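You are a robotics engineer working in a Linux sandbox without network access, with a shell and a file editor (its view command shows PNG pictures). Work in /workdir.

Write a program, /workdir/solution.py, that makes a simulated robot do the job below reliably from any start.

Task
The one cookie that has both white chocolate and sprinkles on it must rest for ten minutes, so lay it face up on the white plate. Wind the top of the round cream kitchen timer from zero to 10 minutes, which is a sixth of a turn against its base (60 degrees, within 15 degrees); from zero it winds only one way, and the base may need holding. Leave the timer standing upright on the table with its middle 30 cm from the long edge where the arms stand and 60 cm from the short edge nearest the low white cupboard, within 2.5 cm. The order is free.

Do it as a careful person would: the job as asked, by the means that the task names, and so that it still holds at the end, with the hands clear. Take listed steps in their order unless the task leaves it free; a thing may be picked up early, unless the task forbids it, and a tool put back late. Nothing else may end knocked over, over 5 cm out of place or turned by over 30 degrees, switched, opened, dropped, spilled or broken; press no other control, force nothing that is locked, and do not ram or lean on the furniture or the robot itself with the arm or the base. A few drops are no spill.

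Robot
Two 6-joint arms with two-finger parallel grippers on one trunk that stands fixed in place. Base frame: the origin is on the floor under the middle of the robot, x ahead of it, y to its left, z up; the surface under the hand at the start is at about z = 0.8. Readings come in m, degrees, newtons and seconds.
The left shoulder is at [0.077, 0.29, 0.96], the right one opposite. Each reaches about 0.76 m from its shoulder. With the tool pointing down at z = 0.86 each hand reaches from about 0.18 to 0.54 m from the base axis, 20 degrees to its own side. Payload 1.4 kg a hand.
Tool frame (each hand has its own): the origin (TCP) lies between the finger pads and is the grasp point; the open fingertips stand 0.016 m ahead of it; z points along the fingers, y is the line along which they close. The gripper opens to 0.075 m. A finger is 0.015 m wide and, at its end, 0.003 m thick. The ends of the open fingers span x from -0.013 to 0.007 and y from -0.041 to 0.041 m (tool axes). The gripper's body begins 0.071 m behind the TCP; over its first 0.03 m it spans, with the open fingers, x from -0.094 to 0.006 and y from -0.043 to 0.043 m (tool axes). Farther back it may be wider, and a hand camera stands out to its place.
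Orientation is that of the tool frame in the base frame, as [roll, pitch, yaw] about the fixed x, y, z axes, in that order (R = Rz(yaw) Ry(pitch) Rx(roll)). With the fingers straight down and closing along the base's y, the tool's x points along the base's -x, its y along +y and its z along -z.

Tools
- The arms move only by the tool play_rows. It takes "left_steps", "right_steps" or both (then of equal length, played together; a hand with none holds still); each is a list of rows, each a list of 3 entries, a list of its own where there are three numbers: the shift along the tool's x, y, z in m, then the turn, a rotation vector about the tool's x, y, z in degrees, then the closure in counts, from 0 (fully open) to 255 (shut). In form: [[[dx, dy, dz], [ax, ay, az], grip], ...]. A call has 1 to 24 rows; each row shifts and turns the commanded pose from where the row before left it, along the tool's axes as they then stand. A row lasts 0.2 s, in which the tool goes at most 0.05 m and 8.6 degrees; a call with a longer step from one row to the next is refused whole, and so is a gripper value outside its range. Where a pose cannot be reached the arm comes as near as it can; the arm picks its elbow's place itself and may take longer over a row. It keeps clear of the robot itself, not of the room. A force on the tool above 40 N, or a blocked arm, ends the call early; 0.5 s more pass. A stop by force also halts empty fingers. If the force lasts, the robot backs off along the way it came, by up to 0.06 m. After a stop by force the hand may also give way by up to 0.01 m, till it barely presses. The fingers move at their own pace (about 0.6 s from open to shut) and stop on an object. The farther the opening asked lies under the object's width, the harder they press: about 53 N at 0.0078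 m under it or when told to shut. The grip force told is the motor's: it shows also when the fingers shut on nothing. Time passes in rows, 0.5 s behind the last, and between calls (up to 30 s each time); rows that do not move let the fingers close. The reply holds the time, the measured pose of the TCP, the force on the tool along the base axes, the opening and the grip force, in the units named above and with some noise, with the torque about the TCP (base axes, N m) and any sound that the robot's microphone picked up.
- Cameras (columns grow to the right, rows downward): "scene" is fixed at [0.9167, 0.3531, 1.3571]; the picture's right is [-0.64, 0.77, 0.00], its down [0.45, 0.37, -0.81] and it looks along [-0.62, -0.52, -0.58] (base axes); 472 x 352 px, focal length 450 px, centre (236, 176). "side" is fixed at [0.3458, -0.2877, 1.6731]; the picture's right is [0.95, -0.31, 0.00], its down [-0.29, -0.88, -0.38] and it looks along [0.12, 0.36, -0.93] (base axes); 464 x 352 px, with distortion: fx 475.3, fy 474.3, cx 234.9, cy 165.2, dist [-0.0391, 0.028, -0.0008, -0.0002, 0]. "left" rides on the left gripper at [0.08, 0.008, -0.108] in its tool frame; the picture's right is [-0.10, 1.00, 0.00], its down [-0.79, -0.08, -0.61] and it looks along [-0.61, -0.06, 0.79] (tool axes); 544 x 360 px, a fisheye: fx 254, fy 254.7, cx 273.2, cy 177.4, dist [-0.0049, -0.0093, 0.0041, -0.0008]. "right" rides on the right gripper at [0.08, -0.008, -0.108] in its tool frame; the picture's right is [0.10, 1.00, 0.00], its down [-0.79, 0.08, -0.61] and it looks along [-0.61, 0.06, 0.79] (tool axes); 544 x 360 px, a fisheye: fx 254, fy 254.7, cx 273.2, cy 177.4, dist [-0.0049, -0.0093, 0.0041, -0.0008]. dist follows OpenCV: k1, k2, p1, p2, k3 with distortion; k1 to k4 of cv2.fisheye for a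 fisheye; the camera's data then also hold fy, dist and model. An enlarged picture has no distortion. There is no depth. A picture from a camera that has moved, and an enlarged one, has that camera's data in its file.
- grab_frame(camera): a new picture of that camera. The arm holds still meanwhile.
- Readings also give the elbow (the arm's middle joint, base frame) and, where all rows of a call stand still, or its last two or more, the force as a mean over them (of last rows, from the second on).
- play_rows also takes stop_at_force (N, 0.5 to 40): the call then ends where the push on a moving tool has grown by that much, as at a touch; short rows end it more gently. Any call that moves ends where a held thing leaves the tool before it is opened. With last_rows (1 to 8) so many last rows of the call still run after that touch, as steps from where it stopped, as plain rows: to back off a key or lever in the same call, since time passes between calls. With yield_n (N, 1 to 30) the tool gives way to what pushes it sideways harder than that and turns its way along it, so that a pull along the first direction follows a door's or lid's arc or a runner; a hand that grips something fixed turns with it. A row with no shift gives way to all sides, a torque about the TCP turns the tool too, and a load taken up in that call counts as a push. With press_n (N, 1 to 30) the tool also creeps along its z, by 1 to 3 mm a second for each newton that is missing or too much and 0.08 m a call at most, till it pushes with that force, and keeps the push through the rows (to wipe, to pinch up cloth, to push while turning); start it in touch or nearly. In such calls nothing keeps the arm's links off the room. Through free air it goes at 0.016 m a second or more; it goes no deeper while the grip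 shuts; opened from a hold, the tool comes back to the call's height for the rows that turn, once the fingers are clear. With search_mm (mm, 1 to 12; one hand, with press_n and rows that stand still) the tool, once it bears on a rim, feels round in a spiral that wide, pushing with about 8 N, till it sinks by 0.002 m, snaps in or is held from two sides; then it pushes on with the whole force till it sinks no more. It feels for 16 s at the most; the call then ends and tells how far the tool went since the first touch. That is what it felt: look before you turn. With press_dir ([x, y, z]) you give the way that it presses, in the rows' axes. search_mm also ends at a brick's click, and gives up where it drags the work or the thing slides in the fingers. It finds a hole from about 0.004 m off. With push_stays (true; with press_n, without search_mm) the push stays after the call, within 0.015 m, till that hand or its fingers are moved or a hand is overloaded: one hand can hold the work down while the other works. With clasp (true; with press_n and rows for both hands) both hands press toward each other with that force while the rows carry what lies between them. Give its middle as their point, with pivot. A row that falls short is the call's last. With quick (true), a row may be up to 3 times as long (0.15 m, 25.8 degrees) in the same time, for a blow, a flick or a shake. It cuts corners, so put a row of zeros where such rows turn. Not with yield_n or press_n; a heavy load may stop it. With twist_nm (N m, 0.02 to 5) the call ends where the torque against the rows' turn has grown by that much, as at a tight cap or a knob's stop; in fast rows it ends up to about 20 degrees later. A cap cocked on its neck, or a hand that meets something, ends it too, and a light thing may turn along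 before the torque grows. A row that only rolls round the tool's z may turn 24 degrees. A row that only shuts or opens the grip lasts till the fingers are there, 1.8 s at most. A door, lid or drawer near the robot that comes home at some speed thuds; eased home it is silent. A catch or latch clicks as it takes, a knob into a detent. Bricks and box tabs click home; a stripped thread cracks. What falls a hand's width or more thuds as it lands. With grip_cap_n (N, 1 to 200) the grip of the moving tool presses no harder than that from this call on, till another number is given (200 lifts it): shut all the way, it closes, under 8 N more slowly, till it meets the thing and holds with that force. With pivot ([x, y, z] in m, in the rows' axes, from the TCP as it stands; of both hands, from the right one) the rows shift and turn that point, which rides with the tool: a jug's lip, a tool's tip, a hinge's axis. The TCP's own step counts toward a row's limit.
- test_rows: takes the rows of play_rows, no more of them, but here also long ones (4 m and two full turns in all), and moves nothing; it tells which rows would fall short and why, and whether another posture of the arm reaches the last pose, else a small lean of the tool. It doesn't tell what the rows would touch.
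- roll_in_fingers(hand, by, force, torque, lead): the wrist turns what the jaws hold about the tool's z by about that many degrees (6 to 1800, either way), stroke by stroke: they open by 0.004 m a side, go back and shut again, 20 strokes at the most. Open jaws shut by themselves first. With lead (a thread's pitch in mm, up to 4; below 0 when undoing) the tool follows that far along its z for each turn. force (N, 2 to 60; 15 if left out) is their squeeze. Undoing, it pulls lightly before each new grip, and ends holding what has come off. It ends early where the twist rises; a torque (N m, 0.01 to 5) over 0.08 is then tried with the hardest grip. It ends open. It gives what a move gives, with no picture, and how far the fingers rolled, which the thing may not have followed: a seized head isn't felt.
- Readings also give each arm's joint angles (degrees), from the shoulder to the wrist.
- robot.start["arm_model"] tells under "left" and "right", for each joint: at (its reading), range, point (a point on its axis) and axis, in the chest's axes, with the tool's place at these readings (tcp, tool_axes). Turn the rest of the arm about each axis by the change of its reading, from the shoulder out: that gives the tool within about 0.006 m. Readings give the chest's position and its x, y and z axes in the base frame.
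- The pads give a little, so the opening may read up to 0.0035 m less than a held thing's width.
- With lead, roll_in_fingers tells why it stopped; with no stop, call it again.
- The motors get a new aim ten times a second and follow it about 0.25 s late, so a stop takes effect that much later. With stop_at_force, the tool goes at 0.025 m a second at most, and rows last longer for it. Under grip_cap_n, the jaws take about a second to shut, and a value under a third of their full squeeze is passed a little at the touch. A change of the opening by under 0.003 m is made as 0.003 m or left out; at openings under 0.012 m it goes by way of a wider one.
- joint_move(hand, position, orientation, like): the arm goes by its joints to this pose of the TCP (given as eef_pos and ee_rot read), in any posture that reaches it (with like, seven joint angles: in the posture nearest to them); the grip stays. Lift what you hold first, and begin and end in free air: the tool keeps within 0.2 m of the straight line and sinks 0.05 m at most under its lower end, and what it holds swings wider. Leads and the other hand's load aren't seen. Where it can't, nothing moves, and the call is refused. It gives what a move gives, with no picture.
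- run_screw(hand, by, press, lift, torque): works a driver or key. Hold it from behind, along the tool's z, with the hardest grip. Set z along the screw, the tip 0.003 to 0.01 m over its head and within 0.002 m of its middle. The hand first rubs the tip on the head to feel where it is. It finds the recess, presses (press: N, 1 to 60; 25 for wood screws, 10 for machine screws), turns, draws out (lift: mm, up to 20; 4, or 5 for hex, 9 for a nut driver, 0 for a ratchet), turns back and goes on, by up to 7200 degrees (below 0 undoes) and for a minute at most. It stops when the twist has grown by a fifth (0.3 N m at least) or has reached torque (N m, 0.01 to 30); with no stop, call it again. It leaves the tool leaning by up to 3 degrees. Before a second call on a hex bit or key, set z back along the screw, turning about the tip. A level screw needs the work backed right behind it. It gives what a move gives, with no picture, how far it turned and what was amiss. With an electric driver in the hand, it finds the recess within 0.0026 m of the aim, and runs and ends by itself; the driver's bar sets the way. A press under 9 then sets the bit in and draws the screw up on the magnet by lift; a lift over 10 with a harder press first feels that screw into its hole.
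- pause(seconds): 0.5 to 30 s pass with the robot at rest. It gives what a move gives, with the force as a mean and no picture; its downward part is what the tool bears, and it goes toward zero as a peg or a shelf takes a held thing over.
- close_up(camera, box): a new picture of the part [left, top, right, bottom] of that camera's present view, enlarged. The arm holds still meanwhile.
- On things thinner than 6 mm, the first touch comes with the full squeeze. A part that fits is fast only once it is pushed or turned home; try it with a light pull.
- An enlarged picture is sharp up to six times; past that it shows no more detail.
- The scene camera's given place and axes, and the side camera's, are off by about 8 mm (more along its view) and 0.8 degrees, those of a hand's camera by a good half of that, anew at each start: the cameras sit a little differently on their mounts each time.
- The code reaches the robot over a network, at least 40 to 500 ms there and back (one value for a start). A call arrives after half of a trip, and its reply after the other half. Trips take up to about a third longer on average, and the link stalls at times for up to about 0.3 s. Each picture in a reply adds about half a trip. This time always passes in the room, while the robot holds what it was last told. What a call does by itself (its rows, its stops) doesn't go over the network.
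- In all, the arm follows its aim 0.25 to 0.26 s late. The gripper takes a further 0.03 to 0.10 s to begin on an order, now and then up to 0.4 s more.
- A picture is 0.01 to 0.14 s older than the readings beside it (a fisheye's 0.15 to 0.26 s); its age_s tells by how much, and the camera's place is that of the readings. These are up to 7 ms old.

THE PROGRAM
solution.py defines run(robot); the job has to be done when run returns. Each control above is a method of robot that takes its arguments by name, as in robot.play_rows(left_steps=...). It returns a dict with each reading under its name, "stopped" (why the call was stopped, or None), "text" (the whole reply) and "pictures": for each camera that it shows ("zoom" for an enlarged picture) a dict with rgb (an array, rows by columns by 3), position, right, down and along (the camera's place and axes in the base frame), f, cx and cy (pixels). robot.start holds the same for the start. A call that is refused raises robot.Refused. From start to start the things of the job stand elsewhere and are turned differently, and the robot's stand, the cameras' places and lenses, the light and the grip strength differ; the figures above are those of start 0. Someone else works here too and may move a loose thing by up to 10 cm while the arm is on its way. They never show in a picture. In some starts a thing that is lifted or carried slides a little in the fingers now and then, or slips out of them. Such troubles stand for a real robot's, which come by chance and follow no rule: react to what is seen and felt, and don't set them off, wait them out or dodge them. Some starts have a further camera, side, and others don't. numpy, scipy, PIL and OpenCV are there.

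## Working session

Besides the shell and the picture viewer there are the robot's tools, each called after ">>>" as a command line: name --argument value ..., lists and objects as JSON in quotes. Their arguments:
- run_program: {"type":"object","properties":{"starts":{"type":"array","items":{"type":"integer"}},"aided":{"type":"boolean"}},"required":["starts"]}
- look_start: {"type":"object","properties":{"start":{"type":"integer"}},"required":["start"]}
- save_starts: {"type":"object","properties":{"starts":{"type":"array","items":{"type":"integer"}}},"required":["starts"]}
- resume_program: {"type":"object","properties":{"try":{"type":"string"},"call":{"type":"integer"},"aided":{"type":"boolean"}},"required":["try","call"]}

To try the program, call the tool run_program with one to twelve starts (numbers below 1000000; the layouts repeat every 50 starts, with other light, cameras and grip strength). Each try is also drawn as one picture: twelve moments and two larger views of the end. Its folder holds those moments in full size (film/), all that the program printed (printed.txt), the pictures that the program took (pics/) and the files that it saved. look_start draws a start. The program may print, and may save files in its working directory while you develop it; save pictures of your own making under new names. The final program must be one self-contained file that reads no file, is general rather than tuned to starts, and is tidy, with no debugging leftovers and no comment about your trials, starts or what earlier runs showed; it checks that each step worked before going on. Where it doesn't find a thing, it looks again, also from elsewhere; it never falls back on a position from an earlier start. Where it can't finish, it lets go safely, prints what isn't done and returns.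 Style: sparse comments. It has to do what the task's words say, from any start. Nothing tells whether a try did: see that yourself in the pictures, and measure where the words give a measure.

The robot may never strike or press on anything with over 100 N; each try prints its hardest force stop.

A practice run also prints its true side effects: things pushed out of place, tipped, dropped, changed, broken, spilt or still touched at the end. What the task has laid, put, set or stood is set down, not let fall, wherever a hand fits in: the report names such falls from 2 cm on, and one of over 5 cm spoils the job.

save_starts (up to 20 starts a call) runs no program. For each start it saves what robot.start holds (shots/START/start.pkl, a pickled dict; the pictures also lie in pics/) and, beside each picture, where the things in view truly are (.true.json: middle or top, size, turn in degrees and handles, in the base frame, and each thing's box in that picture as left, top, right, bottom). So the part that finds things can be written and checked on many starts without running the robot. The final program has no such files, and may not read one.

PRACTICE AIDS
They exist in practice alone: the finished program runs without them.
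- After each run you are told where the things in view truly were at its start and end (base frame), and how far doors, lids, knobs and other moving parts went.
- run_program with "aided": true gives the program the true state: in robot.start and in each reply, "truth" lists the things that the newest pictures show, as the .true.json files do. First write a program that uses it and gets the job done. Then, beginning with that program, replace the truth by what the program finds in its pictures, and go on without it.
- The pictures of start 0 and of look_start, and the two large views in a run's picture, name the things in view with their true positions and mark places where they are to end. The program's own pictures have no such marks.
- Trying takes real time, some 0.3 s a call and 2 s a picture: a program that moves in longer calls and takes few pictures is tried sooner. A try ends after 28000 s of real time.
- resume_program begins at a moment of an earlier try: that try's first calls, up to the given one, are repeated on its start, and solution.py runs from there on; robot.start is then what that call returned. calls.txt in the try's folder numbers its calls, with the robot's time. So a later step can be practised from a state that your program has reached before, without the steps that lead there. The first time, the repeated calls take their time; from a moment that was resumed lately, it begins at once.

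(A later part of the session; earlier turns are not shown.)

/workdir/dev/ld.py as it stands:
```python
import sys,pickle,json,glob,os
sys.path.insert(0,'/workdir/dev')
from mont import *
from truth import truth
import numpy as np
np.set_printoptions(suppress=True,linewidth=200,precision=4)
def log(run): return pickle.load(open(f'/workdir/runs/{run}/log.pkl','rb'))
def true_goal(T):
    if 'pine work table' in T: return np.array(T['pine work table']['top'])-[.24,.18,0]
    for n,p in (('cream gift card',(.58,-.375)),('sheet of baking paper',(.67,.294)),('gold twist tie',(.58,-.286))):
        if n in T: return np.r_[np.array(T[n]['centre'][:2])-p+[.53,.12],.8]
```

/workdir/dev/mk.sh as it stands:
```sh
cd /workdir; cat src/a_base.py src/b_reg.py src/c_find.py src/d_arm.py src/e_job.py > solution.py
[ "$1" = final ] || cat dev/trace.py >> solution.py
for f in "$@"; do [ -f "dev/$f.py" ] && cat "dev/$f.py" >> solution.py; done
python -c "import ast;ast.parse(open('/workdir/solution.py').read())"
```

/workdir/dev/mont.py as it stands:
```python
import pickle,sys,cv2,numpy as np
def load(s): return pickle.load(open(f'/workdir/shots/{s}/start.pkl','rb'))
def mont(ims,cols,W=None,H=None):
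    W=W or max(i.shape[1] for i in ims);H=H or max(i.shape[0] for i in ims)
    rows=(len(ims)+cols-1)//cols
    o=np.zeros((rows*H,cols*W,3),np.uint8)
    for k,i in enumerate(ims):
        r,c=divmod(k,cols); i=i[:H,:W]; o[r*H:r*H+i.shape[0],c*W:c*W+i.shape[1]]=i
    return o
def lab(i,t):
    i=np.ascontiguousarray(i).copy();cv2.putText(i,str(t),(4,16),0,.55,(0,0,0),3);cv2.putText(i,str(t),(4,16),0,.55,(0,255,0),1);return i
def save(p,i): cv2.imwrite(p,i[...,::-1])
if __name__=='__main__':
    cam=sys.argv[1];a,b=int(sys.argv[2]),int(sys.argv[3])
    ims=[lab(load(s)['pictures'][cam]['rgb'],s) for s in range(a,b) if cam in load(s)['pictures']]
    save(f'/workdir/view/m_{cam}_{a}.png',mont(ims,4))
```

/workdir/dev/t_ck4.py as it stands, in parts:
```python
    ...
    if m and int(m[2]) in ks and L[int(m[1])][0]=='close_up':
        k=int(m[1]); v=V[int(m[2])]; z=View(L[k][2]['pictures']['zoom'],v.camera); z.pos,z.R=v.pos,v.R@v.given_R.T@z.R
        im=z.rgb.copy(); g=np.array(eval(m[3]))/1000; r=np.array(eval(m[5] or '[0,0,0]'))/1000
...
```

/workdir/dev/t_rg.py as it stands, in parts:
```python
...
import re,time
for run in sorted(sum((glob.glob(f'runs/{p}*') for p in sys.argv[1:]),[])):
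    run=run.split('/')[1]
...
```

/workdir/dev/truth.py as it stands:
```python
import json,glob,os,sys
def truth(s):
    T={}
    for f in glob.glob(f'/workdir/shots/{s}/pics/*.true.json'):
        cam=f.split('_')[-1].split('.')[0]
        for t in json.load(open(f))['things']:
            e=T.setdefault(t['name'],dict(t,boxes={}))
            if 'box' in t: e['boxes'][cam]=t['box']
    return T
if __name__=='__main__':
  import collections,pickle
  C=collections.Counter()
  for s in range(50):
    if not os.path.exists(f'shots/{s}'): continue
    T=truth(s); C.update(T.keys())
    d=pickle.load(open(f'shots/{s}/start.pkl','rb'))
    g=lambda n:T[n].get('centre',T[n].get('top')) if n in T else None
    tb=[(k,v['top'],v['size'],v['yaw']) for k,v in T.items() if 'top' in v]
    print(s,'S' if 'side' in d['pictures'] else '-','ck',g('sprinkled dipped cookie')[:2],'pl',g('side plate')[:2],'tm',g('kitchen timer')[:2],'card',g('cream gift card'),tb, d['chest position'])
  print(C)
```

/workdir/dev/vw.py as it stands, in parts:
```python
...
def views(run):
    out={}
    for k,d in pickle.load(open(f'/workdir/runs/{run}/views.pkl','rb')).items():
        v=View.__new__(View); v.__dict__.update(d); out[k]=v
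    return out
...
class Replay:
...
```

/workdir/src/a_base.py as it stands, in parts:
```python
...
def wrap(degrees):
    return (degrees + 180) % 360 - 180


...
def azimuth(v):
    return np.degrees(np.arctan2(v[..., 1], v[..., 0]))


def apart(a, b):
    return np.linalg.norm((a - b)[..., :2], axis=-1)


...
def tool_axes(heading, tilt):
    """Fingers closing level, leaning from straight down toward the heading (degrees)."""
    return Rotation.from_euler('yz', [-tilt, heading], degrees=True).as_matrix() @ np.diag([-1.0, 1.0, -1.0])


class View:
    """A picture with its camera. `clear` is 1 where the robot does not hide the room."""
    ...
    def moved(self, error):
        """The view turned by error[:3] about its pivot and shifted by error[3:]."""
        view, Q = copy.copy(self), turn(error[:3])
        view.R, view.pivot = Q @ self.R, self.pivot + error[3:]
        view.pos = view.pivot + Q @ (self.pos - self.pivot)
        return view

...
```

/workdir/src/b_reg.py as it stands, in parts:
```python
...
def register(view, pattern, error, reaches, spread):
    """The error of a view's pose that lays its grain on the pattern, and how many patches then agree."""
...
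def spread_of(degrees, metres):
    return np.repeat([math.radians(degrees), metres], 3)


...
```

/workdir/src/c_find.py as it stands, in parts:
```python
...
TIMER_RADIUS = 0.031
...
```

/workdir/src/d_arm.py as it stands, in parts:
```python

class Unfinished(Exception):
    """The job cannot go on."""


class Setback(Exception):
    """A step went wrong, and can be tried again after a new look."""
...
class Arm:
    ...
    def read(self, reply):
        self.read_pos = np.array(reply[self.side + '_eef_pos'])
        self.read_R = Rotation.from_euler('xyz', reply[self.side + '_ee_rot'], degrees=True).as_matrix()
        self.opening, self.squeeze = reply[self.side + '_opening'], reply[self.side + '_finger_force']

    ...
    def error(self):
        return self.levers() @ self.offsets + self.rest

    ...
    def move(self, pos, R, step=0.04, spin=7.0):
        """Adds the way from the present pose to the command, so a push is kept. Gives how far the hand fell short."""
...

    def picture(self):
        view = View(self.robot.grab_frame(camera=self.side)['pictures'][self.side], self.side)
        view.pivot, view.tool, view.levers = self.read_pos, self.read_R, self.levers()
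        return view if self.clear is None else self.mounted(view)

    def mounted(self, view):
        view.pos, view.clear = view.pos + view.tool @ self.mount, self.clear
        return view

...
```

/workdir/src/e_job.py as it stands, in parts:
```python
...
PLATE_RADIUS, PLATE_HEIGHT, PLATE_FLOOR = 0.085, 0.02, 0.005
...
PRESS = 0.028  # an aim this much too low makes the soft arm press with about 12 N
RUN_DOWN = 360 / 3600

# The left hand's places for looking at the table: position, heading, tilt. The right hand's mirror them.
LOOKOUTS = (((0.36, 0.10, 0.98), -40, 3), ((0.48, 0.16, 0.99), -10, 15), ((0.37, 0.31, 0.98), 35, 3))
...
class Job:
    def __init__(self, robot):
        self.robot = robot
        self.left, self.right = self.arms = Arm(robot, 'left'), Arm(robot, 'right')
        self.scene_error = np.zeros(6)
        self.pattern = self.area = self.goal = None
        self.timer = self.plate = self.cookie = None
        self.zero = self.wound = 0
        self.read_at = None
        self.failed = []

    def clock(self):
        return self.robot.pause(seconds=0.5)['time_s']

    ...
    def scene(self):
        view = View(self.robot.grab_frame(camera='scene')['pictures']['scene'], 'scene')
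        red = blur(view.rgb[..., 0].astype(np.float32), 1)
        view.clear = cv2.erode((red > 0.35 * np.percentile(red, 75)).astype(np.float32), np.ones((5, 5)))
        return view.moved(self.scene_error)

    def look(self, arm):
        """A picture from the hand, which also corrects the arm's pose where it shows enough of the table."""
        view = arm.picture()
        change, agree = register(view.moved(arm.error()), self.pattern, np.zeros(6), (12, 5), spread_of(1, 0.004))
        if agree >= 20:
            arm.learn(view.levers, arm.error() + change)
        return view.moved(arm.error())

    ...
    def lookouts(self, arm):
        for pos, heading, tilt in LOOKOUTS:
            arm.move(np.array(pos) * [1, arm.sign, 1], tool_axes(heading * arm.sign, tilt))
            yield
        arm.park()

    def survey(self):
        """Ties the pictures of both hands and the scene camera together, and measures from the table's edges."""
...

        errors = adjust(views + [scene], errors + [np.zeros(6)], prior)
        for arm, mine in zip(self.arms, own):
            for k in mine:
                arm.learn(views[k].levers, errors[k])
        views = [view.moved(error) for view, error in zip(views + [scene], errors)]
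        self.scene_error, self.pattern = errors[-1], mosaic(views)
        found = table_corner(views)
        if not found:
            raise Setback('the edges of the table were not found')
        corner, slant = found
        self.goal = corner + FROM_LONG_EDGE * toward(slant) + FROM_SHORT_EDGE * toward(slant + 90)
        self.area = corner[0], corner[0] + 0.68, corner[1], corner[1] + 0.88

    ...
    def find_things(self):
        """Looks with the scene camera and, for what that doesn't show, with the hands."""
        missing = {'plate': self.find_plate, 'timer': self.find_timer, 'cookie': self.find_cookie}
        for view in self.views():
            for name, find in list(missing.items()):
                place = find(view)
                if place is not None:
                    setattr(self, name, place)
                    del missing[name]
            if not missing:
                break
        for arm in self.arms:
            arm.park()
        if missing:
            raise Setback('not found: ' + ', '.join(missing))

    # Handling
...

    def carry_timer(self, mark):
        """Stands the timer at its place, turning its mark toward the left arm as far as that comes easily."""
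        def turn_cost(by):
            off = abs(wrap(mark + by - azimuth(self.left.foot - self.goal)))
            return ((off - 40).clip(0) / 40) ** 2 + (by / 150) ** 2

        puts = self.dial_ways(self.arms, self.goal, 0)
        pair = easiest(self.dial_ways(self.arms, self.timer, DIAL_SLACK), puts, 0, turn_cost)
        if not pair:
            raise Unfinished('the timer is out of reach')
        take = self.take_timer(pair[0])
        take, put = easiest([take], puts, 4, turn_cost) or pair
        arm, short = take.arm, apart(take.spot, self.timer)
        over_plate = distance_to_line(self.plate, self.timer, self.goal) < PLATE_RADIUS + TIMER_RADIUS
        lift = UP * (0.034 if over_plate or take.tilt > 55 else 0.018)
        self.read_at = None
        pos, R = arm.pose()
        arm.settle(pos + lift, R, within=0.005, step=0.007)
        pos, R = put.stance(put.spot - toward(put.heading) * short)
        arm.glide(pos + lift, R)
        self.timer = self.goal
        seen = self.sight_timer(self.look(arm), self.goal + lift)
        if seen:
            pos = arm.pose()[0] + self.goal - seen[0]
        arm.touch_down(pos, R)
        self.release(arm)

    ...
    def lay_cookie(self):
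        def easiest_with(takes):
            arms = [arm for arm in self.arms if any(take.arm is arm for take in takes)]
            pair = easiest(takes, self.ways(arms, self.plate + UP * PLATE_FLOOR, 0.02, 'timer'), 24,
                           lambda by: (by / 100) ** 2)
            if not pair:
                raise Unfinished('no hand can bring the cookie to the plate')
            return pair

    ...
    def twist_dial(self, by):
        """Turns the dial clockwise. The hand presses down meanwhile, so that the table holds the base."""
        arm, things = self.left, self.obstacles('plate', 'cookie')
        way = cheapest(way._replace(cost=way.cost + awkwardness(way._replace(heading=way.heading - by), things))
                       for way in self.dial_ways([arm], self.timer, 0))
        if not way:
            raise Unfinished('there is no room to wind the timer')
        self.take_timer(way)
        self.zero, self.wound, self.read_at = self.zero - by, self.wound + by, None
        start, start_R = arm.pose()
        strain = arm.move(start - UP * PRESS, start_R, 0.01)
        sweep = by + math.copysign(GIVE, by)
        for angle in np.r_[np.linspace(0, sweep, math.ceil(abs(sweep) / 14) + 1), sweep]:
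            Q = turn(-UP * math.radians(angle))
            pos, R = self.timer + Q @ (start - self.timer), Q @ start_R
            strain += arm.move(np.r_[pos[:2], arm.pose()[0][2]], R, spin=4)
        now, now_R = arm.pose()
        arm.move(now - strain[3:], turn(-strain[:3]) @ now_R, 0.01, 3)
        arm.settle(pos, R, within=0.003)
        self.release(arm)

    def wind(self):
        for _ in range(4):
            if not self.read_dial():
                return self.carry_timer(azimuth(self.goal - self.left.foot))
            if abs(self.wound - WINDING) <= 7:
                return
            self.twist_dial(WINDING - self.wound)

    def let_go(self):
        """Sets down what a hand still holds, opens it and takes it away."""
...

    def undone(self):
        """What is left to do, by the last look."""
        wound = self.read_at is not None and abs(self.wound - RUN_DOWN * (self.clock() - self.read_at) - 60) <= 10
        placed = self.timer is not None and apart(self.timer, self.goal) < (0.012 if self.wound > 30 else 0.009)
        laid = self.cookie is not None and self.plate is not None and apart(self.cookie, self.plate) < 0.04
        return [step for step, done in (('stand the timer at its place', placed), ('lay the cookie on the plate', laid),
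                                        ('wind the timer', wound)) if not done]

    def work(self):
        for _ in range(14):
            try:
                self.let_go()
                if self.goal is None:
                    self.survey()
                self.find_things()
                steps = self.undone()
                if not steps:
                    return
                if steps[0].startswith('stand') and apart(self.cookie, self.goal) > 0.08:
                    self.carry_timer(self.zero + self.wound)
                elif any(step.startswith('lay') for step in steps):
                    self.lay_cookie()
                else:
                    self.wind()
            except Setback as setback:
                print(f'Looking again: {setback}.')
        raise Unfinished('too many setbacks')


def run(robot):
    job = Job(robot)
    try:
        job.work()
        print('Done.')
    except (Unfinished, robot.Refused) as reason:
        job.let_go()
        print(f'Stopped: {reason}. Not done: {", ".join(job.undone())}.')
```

```bash
cd /workdir && cat > dev/t_rg2.py <<'EOF'
exec(open('/workdir/dev/vw.py').read())
import time
for arg in sys.argv[1:]:
    run,ks=arg.split(':'); V=views(run)
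    L=log(run)
    j=Job(Replay(L)); j.let_go(); j.survey()
    print(run,'scene err',np.degrees(j.scene_error[:3]),j.scene_error[3:]*1000)
    for a in j.arms:
        for lev,e in a.samples: print('   ',a.side,np.degrees(e[:3]).round(1),(e[3:]*1000).round(1))
    for k in map(int,ks.split(',')):
        v=V[k]; print('V',k,v.camera)
        for reaches,sp in (((12,5),(1,.004)),((26,12,5),(1,.004)),((12,5),(2,.012)),((26,12,5),(2,.012)),((20,8,5),(1.5,.010))):
            t=time.time(); e,n=register(v,j.pattern,np.zeros(6),reaches,spread_of(*sp))
            print('    ',reaches,sp,n,np.degrees(e[:3]).round(1),(e[3:]*1000).round(1),'%.1fs'%(time.time()-t))
EOF
python dev/t_rg2.py 048_start14:8,12,31,34,37,40 043_start9:34 044_start22:52,54
```

```text
048_start14 scene err [-0.0143  0.3703 -0.3627] [ 8.906  -8.2964  2.8915]
    left [-3.1 -3.8  0.1] [ -0.8 -11.9   1. ]
    left [-2.2 -4.1 -0.6] [-1.3 -8.9  5.1]
    left [-0.4 -5.4 -0.2] [ 6.6 -1.1  3.8]
    right [-1.3  1.6  0.7] [ 5.1 -7.4  1.3]
    right [-1.1  2.1  0.9] [ 0.3 -5.2 -1.2]
    right [0.4 2.2 1. ] [-1.   1.6  1.9]
V 8 left
     (12, 5) (1, 0.004) 2 [-0.1 -0.1 -0. ] [ 0.6 -1.1  0.7] 1.3s
     (26, 12, 5) (1, 0.004) 31 [ 0.4  0.6 -0. ] [ -7.2   2.7 -10.2] 1.6s
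     (12, 5) (2, 0.012) 5 [-0.5 -0.2 -0.5] [14.  -2.6 -4.9] 0.8s
     (26, 12, 5) (2, 0.012) 30 [ 0.4  0.6 -0.1] [ -7.3   2.7 -10.1] 0.9s
     (20, 8, 5) (1.5, 0.01) 32 [ 0.4  0.6 -0.1] [ -7.5   2.8 -10.1] 0.7s
V 12 left
     (12, 5) (1, 0.004) 19 [-0.   0.2  0.1] [-6.2  4.  -0.8] 0.6s
     (26, 12, 5) (1, 0.004) 19 [-0.   0.2  0.1] [-6.   4.  -0.9] 1.0s
     (12, 5) (2, 0.012) 17 [-0.   0.3  0.1] [-6.6  4.1 -0.7] 0.8s
     (26, 12, 5) (2, 0.012) 18 [-0.   0.3  0.1] [-6.5  4.2 -0.7] 1.8s
     (20, 8, 5) (1.5, 0.01) 19 [-0.   0.3  0.1] [-6.4  4.1 -0.8] 2.0s
V 31 right
     (12, 5) (1, 0.004) 15 [-1.6  0.6 -1. ] [-0.9 -7.  -0.6] 3.9s
     (26, 12, 5) (1, 0.004) 111 [-1.2 -0.1 -0.2] [  1.9 -16.   -5. ] 2.3s
     (12, 5) (2, 0.012) 19 [-1.7  0.9 -1.2] [-1.2 -5.   0.2] 1.5s
     (26, 12, 5) (2, 0.012) 111 [-1.2 -0.1 -0.2] [  1.9 -16.1  -5. ] 2.1s
     (20, 8, 5) (1.5, 0.01) 112 [-1.2 -0.1 -0.2] [  1.9 -16.1  -5. ] 2.0s
V 34 left
     (12, 5) (1, 0.004) 10 [-0.3  0.9  0.6] [ 6.1 -1.9  0.7] 1.4s
     (26, 12, 5) (1, 0.004) 101 [-0.4 -0.   0. ] [  4.6 -11.4  11.2] 1.4s
     (12, 5) (2, 0.012) 17 [ 0.1  0.6 -0. ] [  8.8 -14.5  -0.7] 0.7s
     (26, 12, 5) (2, 0.012) 101 [-0.4 -0.   0. ] [  4.6 -11.5  11.2] 0.9s
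     (20, 8, 5) (1.5, 0.01) 100 [-0.4  0.   0. ] [  4.6 -11.4  11.2] 0.9s
V 37 right
     (12, 5) (1, 0.004) 14 [-0.7  0.5 -0.4] [ 3.7 -1.1 -2.3] 0.8s
     (26, 12, 5) (1, 0.004) 72 [-0.7 -0.2 -0.3] [  2.1 -15.8  -3.3] 1.2s
     (12, 5) (2, 0.012) 15 [-0.7  0.7 -0.3] [ 4.3 -0.3 -2.6] 0.6s
     (26, 12, 5) (2, 0.012) 73 [-0.6 -0.2 -0.3] [  2.1 -15.9  -3.3] 0.9s
     (20, 8, 5) (1.5, 0.01) 72 [-0.6 -0.2 -0.3] [  2.1 -15.9  -3.3] 1.0s
V 40 left
     (12, 5) (1, 0.004) 125 [0. 0. 0.] [-0.1 -0.1  0.1] 0.7s
     (26, 12, 5) (1, 0.004) 125 [0. 0. 0.] [-0.1 -0.1  0.1] 1.1s
     (12, 5) (2, 0.012) 125 [0. 0. 0.] [-0.1 -0.1  0.1] 0.7s
     (26, 12, 5) (2, 0.012) 125 [0. 0. 0.] [-0.1 -0.1  0.1] 1.0s
     (20, 8, 5) (1.5, 0.01) 125 [0. 0. 0.] [-0.1 -0.1  0.1] 1.1s
043_start9 scene err [-0.2531  0.1692  0.4008] [ 12.0833 -15.659  -13.475 ]
    left [-1.4 -2.1 -0.3] [ 1.2 -2.6  3.6]
    left [-0.8 -2.3 -0.7] [ 0.4 -1.9  5.6]
    left [ 0.  -2.7 -0.6] [2.8 2.1 5.5]
    right [ 0.6 -0.4 -0.6] [1.8 1.3 3.1]
    right [ 0.8 -0.5 -0. ] [1.7 2.  3.9]
    right [ 0.9 -1.1 -0.2] [ 4.  -0.3  4.5]
V 34 left
     (12, 5) (1, 0.004) 2 [ 0.3  0.1 -0.6] [ 2.9 -0.3  1.6] 0.7s
     (26, 12, 5) (1, 0.004) 94 [1.1 4.  0.2] [-17.    7.8 -19.2] 1.1s
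     (12, 5) (2, 0.012) 2 [ 0.1  0.5 -0.6] [3.  0.6 1.6] 1.0s
     (26, 12, 5) (2, 0.012) 84 [1.1 4.  0.2] [-17.    7.8 -19.2] 1.0s
     (20, 8, 5) (1.5, 0.01) 10 [-2.2 -2.9 -0.8] [-28.7   6.4  -9.3] 0.9s
044_start22 scene err [ 0.13   -0.3755 -0.3433] [-5.6529 -1.0066 -0.3516]
    left [ 2.6  2.3 -0.4] [-3.6 10.7  2.6]
    left [ 2.   3.1 -0.7] [-8.5  5.1 -1.4]
    left [ 0.5  3.5 -0.7] [-8.7 -1.9  3.4]
    right [-3.8  2.2  2.4] [ -2.3 -10.3   3.6]
    right [-3.2  3.2  2.5] [-7.4 -4.4 -0.4]
    right [-0.8  4.1  2.8] [-6.9  1.1  3.3]
V 52 left
     (12, 5) (1, 0.004) 8 [ 0.  -0.9 -0.9] [ 5.3 -7.4 -1.7] 0.7s
     (26, 12, 5) (1, 0.004) 74 [-0.1  0.7  0.8] [ 21.4 -11.    2.9] 1.0s
     (12, 5) (2, 0.012) 10 [-0.1 -1.9 -0.8] [11.  -4.8 -7.6] 0.7s
     (26, 12, 5) (2, 0.012) 75 [-0.   0.7  0.8] [ 21.4 -11.1   3. ] 1.1s
     (20, 8, 5) (1.5, 0.01) 76 [-0.   0.7  0.8] [ 21.4 -11.1   3. ] 1.1s
V 54 left
     (12, 5) (1, 0.004) 8 [ 0.7 -0.1 -1.4] [ 3.6 -7.7 -1.1] 0.6s
     (26, 12, 5) (1, 0.004) 62 [-0.4  0.4  0.6] [21.4 -9.6  2. ] 1.1s
     (12, 5) (2, 0.012) 27 [0.3 0.5 0.7] [ 22.3 -10.   -0.1] 0.8s
     (26, 12, 5) (2, 0.012) 63 [-0.4  0.4  0.6] [21.4 -9.6  2. ] 1.6s
     (20, 8, 5) (1.5, 0.01) 62 [-0.4  0.3  0.6] [21.4 -9.7  2. ] 1.6s
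```

```bash
cd /workdir && python - <<'EOF'
s=open('src/e_job.py').read()
s=s.replace('''        change, agree = register(view.moved(arm.error()), self.pattern, np.zeros(6), (12, 5), spread_of(1, 0.004))
''','''        change, agree = max((register(view.moved(arm.error()), self.pattern, np.zeros(6), reaches, spread_of(1, 0.004))
                             for reaches in ((12, 5), (26, 12, 5))), key=lambda fit: fit[1])
''')
open('src/e_job.py','w').write(s)
EOF
grep -n -B8 -A6 "look(left) -> V34" runs/043_start9/trace.txt | cut -c1-220; cat dev/raw.py | head -20
```

```text
215-156 278.7     move(left, [580.7, 172.3, 860.5], R(h-51.3 t22.5 r-0.4)) @ ([586.4, 168.9, 860.6] R(h-50.7 t23.7 r-0.0)) o60.5/40.4 f[-9.6, 0.6, 3.2]
216-157 282.9     move(left, [586.4, 168.9, 887.4], R(h-50.7 t23.7 r-0.0), 0.010) @ ([585.2, 169.9, 863.8] R(h-51.4 t22.0 r-1.2)) o60.5/39.7 f[9.4, -1.8, 1.8]
217-158 284.7     fingers(left, 0.075) @ ([585.3, 169.6, 863.5] R(h-51.4 t21.9 r-1.3)) o75.1/0.0 f[2.4, -1.1, 2.0]
218-159 286.2     move(left, [578.8, 178.7, 905.0], R(h-51.4 t21.9 r-1.3), 0.015) @ ([575.0, 181.4, 884.8] R(h-51.1 t20.2 r-2.4)) o75.1/0.1 f[5.2, -1.2, -2.7]
219-160 287.6   read_dial() -> True zero 103 wound 59
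220-160 287.6     glide(left, [541.1, 177.0, 901.4], R(h-10.0 t30.0 r0.0))
221-160 287.6       move(left, [558.0, 179.2, 893.1], R(h-30.6 t24.8 r-0.3), 0.015, 6) @ ([565.6, 180.5, 914.2] R(h-31.0 t28.3 r0.6)) o75.1/0.1 f[1.1, -1.3, -0.8]
222-161 289.3       move(left, [541.1, 177.0, 901.4], R(h-10.0 t30.0 r-0.0), 0.015, 6) @ ([534.6, 177.4, 889.7] R(h-9.9 t27.1 r0.3)) o75.1/0.0 f[5.2, -1.0, -1.6]
223:162 290.9     look(left) -> V34 err [-1.4, -1.0, 3.5] rest [-3.3, -0.9, -2.5] n11
224-163 290.9     sight_timer(V34, [585.4, 169.2, 800.0]) -> ([578.2, 169.0, 798.4] V35)
225-164 290.9       fit_timer(V35, [585.4, 169.2, 800.0], 0.008) -> (0.767 [578.2, 169.0, 798.4])
226-164 290.9     find_mark(V35, [578.2, 169.0, 798.4]) -> 161.647
227-165 296.2 park(left)
228-165 296.2   move(left, [521.1, 179.6, 910.0], R(h-9.9 t27.1 r0.3), 0.020) @ ([528.4, 177.0, 916.9] R(h-10.0 t29.0 r0.0)) o75.1/0.1 f[11.2, -2.4, 0.7]
229-166 297.6   move(left, [210.0, 380.0, 970.0], R(h0.0 t0.0 r0.0)) @ ([209.1, 379.4, 975.2] R(h0.5 t0.6 r0.2)) o75.1/0.1 f[0.4, -0.5, -0.7]
import sys; sys.path.insert(0,'/workdir/dev')
from ld import *
from scipy.spatial.transform import Rotation
L=log(sys.argv[1]); side=sys.argv[4] if len(sys.argv)>4 else 'left'
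for k in range(int(sys.argv[2]),int(sys.argv[3])):
    n,kw,r=L[k]
    if n!='play_rows': print(k,n); continue
    rows=kw.get(side+'_steps')
    if not rows: continue
    prev=[x[2] for x in L[:k] if side+'_ee_rot' in x[2]][-1]; R=Rotation.from_euler('xyz',prev[side+'_ee_rot'],degrees=True).as_matrix()
    d=R@np.sum([x[0] for x in rows],0)*1000
    print(k,'%.1f'%r['time_s'],'cmd',d.round(1),np.sum([x[1] for x in rows],0).round(1),'pos',(np.array(r[side+'_eef_pos'])*1000).round(1),r[side+'_joint angles'],r[side+'_wrist_force'],r[side+'_opening'],r['stopped'] or '')
```

```bash
cd /workdir && cat > dev/t_creep.py <<'EOF'
import sys; sys.path.insert(0,'/workdir/dev')
from ld import *
for run in sorted(sum((glob.glob(f'runs/{p}*') for p in sys.argv[1:]),[])):
    run=run.split('/')[1]; L=log(run); d=[]; dt=[]
    for k,(n,kw,r) in enumerate(L):
        if n=='grab_frame' and kw['camera']!='scene' and L[k-1][0]=='play_rows':
            s=kw['camera']; p=r['pictures'][s]
            if s+'_eef_pos' not in r: print(r.keys()); raise SystemExit
            d.append((round(1000*np.linalg.norm(np.subtract(r[s+'_eef_pos'],L[k-1][2][s+'_eef_pos'])),1),k)); dt.append(r['time_s']-L[k-1][2]['time_s']-p.get('age_s',0))
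    print(run,'dt %.2f'%np.median(dt),sorted(d)[::-1][:4])
EOF
python dev/t_creep.py 043 048
```

```text
dict_keys(['stopped', 'text', 'taken', 'pictures'])
```

```bash
cd /workdir && cat > dev/t_creep.py <<'EOF'
import sys; sys.path.insert(0,'/workdir/dev')
from ld import *
from scipy.spatial.transform import Rotation
for run in sorted(sum((glob.glob(f'runs/{p}*') for p in sys.argv[1:]),[])):
    run=run.split('/')[1]; L=log(run); D={'left':[],'right':[]}; age=[]
    for k,(n,kw,r) in enumerate(L):
        if n=='grab_frame' and kw['camera']!='scene' and L[k-1][0]=='play_rows':
            s=kw['camera']; p=r['pictures'][s]; q=L[k-1][2]
            R=Rotation.from_euler('xyz',q[s+'_ee_rot'],degrees=True).as_matrix()
            D[s].append((k,(np.array(p['position'])-q[s+'_eef_pos'])@R)); age.append(p.get('age_s',-1))
    d=[]
    for s in D:
        m=np.median([x for _,x in D[s]],0); d+=[(round(1000*float(np.linalg.norm(x-m)),1),k) for k,x in D[s]]
    print(run,'age %.2f'%np.median(age),sorted(d)[::-1][:4])
EOF
python dev/t_creep.py 043 048; python - <<'EOF'
import sys; sys.path.insert(0,'/workdir/dev')
from ld import *
L=log('043_start9')
for k in range(158,166): print(k,L[k][0],L[k][2].get('time_s'),L[k][2].get('taken'),L[k][2].get('left_eef_pos'),L[k][2].get('left_joint angles'))
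EOF
```

```text
043_start10 age 0.20 [(1.2, 8), (1.0, 96), (1.0, 58), (0.9, 163)]
043_start11 age 0.21 [(1.2, 8), (0.9, 28), (0.6, 135), (0.5, 131)]
043_start12 age 0.22 [(1.1, 127), (1.1, 4), (0.9, 204), (0.7, 190)]
043_start13 age 0.19 [(1.0, 8), (0.8, 36), (0.7, 147), (0.6, 134)]
043_start14 age 0.23 [(9.7, 63), (6.5, 166), (4.6, 264), (4.0, 226)]
043_start15 age 0.21 [(1.1, 69), (1.1, 8), (0.9, 194), (0.9, 95)]
043_start16 age 0.18 [(1.3, 8), (0.9, 15), (0.8, 153), (0.8, 47)]
043_start17 age 0.17 [(1.2, 31), (1.1, 15), (0.9, 11), (0.9, 8)]
043_start18 age 0.20 [(1.1, 135), (1.0, 8), (0.9, 227), (0.8, 231)]
043_start19 age 0.22 [(1.0, 8), (0.8, 11), (0.7, 130), (0.6, 66)]
043_start20 age 0.24 [(1.1, 44), (1.1, 31), (1.0, 133), (1.0, 35)]
043_start9 age 0.20 [(3.8, 162), (1.5, 4), (1.0, 36), (0.9, 138)]
048_start14 age 0.22 [(1.1, 349), (1.1, 310), (1.1, 83), (1.1, 61)]
048_start29 age 0.21 [(1.0, 51), (1.0, 33), (0.8, 36), (0.8, 8)]
048_start30 age 0.24 [(1.5, 30), (0.8, 143), (0.8, 70), (0.8, 8)]
048_start31 age 0.23 [(0.8, 4), (0.6, 163), (0.6, 37), (0.5, 8)]
048_start32 age 0.21 [(1.0, 132), (1.0, 43), (0.9, 4), (0.8, 28)]
048_start33 age 0.21 [(1.3, 45), (1.0, 8), (0.7, 135), (0.7, 6)]
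048_start34 age 0.20 [(1.3, 101), (1.0, 13), (0.6, 15), (0.5, 220)]
048_start35 age 0.18 [(0.9, 8), (0.8, 43), (0.7, 129), (0.7, 65)]
048_start36 age 0.21 [(1.3, 37), (1.0, 4), (0.8, 15), (0.8, 8)]
048_start37 age 0.23 [(1.3, 4), (1.1, 8), (0.8, 151), (0.8, 61)]
048_start38 age 0.20 [(1.2, 140), (1.0, 62), (0.8, 15), (0.7, 4)]
048_start39 age 0.21 [(1.3, 182), (1.2, 49), (1.1, 30), (1.1, 8)]
158 play_rows 286.2 None [0.5817, 0.1717, 0.8585] [12.2, 67.5, 0.0, 27.0, 71.5, 75.8, -36.1]
159 play_rows 287.6 None [0.5708, 0.1835, 0.88] [11.2, 69.6, 0.0, 17.6, 81.1, 75.8, -36.9]
160 play_rows 289.3 None [0.5658, 0.1817, 0.9098] [12.0, 44.6, 0.0, 59.6, 51.2, 82.0, -16.4]
161 play_rows 290.9 None [0.536, 0.1784, 0.8862] [14.8, 38.2, 0.0, 75.7, 41.6, 92.9, 5.0]
162 grab_frame None  None None
163 close_up None None None None
164 pause 296.2 None [0.5362, 0.1785, 0.8859] [14.8, 38.2, 0.0, 75.8, 41.5, 92.8, 5.0]
165 play_rows 297.6 None [0.5302, 0.1779, 0.9136] [15.1, 34.1, 0.0, 76.5, 43.1, 92.9, 5.2]
```

```bash
cd /workdir && python - <<'EOF'
s=open('src/d_arm.py').read()
s=s.replace('''class Unfinished(Exception):
    """The job cannot go on."""
''','''class Blocked(Exception):
    """A step cannot be done as things stand."""
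''')
s=s.replace('''    def picture(self):
        view = View(''','''    def picture(self):
        self.read(self.robot.pause(seconds=0.5))
        view = View(''')
s=s.replace("        return view if self.clear is None else self.mounted(view)\n","        return view\n")
open('src/d_arm.py','w').write(s)

s=open('src/e_job.py').read()
s=s.replace("        view = arm.picture()\n        change","        view = arm.mounted(arm.picture())\n        change")
s=s.replace("raise Unfinished('the timer is out of reach')","raise Blocked('the timer is out of reach')")
s=s.replace("raise Unfinished('no hand can","raise Blocked('no hand can").replace("raise Unfinished('there is no room","raise Blocked('there is no room")
s=s.replace('''        self.failed = []

''','''        self.failed, self.vain_searches = [], 0

''')
s=s.replace('''        for pos, heading, tilt in LOOKOUTS:
            arm.move(np.array(pos) * [1, arm.sign, 1], tool_axes(heading * arm.sign, tilt))
''','''        aside = (0, -1, 1)[self.vain_searches % 3]
        for (x, y, z), heading, tilt in LOOKOUTS:
            arm.move(np.array([x, (y + 0.03 * aside) * arm.sign, z]), tool_axes((heading + 15 * aside) * arm.sign, tilt))
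''')
s=s.replace('''        if not found:
            raise Setback('the edges''','''        if not found:
            self.vain_searches += 1
            raise Setback('the edges''')
s=s.replace('''        if missing:
            raise Setback('not found''','''        if missing:
            self.vain_searches += 1
            raise Setback('not found''')
s=s.replace('''    def carry_timer(self, mark):
        """Stands the timer at its place, turning its mark toward the left arm as far as that comes easily."""
        def turn_cost(by):
            off = abs(wrap(mark + by - azimuth(self.left.foot - self.goal)))
            return ((off - 40).clip(0) / 40) ** 2 + (by / 150) ** 2

''','''    def carry_timer(self):
        """Stands the timer at its place, turning its mark toward the left arm as far as that comes easily."""
        def turn_cost(by):
            off = abs(wrap(self.zero + self.wound + by - azimuth(self.left.foot - self.goal)))
            return ((off - 40).clip(0) / 40) ** 2 + (by / 150) ** 2

        if apart(self.cookie, self.goal) < 0.08 or apart(self.plate, self.goal) < PLATE_RADIUS + TIMER_RADIUS:
            raise Blocked('the place for the timer is not free')
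''')
s=s.replace('''                return self.carry_timer(azimuth(self.goal - self.left.foot))
''','''                self.zero = azimuth(self.timer - self.left.foot) - self.wound  # the mark must be on the far side
                return self.carry_timer()
''')
a=s.index("    def undone(self):")
s=s[:a]+'''    def undone(self):
        """What is left to do, by the last look: the name of each step and what does it."""
        wound = self.read_at is not None and abs(self.wound - RUN_DOWN * (self.clock() - self.read_at) - 60) <= 10
        placed = self.timer is not None and apart(self.timer, self.goal) < (0.012 if self.wound > 30 else 0.009)
        laid = self.cookie is not None and self.plate is not None and apart(self.cookie, self.plate) < 0.04
        steps = (('stand the timer at its place', self.carry_timer, placed),
                 ('lay the cookie on the plate', self.lay_cookie, laid), ('wind the timer', self.wind, wound))
        return {name: step for name, step, done in steps if not done}

    def work(self):
        """Looks anew after each step, and goes on with the first that is neither done nor blocked."""
        blocked = set()
        for _ in range(20):
            try:
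                self.let_go()
                if self.goal is None:
                    self.survey()
                self.find_things()
                steps = [(name, step) for name, step in self.undone().items() if name not in blocked]
                if not steps:
                    return
                name, step = steps[0]
                step()
                blocked.clear()
            except Blocked as reason:
                print(f'Cannot {name} now: {reason}.')
                blocked.add(name)
            except Setback as setback:
                print(f'Looking again: {setback}.')


def run(robot):
    job = Job(robot)
    try:
        job.work()
    except robot.Refused as refusal:
        print(f'A call was refused: {refusal}')
    with contextlib.suppress(Setback, robot.Refused):
        job.let_go()
    undone = job.undone()
    print(f'Not done: {", ".join(undone)}.' if undone else 'Done.')
'''
open('src/e_job.py','w').write(s)
EOF
grep -n "Unfinished" src/*.py; sh dev/mk.sh
```

```text
(no output)
```

```bash
cd /workdir && python - <<'EOF'
s=open('src/e_job.py').read()
a=s.index("    def undone(self):")
s=s[:a]+'''    def review(self):
        """Looks at the table and notes what is left to do."""
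        self.let_go()
        if self.goal is None:
            self.survey()
        self.find_things()
        done = {STAND: apart(self.timer, self.goal) < (0.012 if self.wound > 30 else 0.009),
                LAY: apart(self.cookie, self.plate) < 0.04,
                WIND: self.read_at is not None and abs(self.wound - RUN_DOWN * (self.clock() - self.read_at) - 60) <= 10}
        self.todo = [step for step in done if not done[step]]

    def work(self):
        """Looks anew after each step, and goes on with the first that is neither done nor blocked."""
        actions, blocked = {STAND: self.carry_timer, LAY: self.lay_cookie, WIND: self.wind}, []
        for _ in range(20):
            try:
                self.review()
                steps = [step for step in self.todo if step not in blocked]
                if not steps:
                    return
                actions[steps[0]]()
                blocked = []
            except Blocked as reason:
                print(f'Cannot {steps[0]} now: {reason}.')
                blocked.append(steps[0])
            except Setback as setback:
                print(f'Looking again: {setback}.')


def run(robot):
    job = Job(robot)
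    try:
        job.work()
    except robot.Refused as refusal:
        print(f'A call was refused: {refusal}')
    with contextlib.suppress(Setback, robot.Refused):
        job.let_go()
    print(f'Not done: {", ".join(job.todo)}.' if job.todo else 'Done.')
'''
s=s.replace("        self.failed, self.vain_searches = [], 0\n","        self.failed, self.vain_searches = [], 0\n        self.todo = [STAND, LAY, WIND]\n")
s=s.replace("RUN_DOWN = 360 / 3600\n","RUN_DOWN = 360 / 3600\nSTAND, LAY, WIND = 'stand the timer at its place', 'lay the cookie on the plate', 'wind the timer'\n")
open('src/e_job.py','w').write(s)
EOF
sh dev/mk.sh; awk 'length>121{print FILENAME": "FNR": "length}' src/*.py
```

```text
src/c_find.py: 146: 122
```

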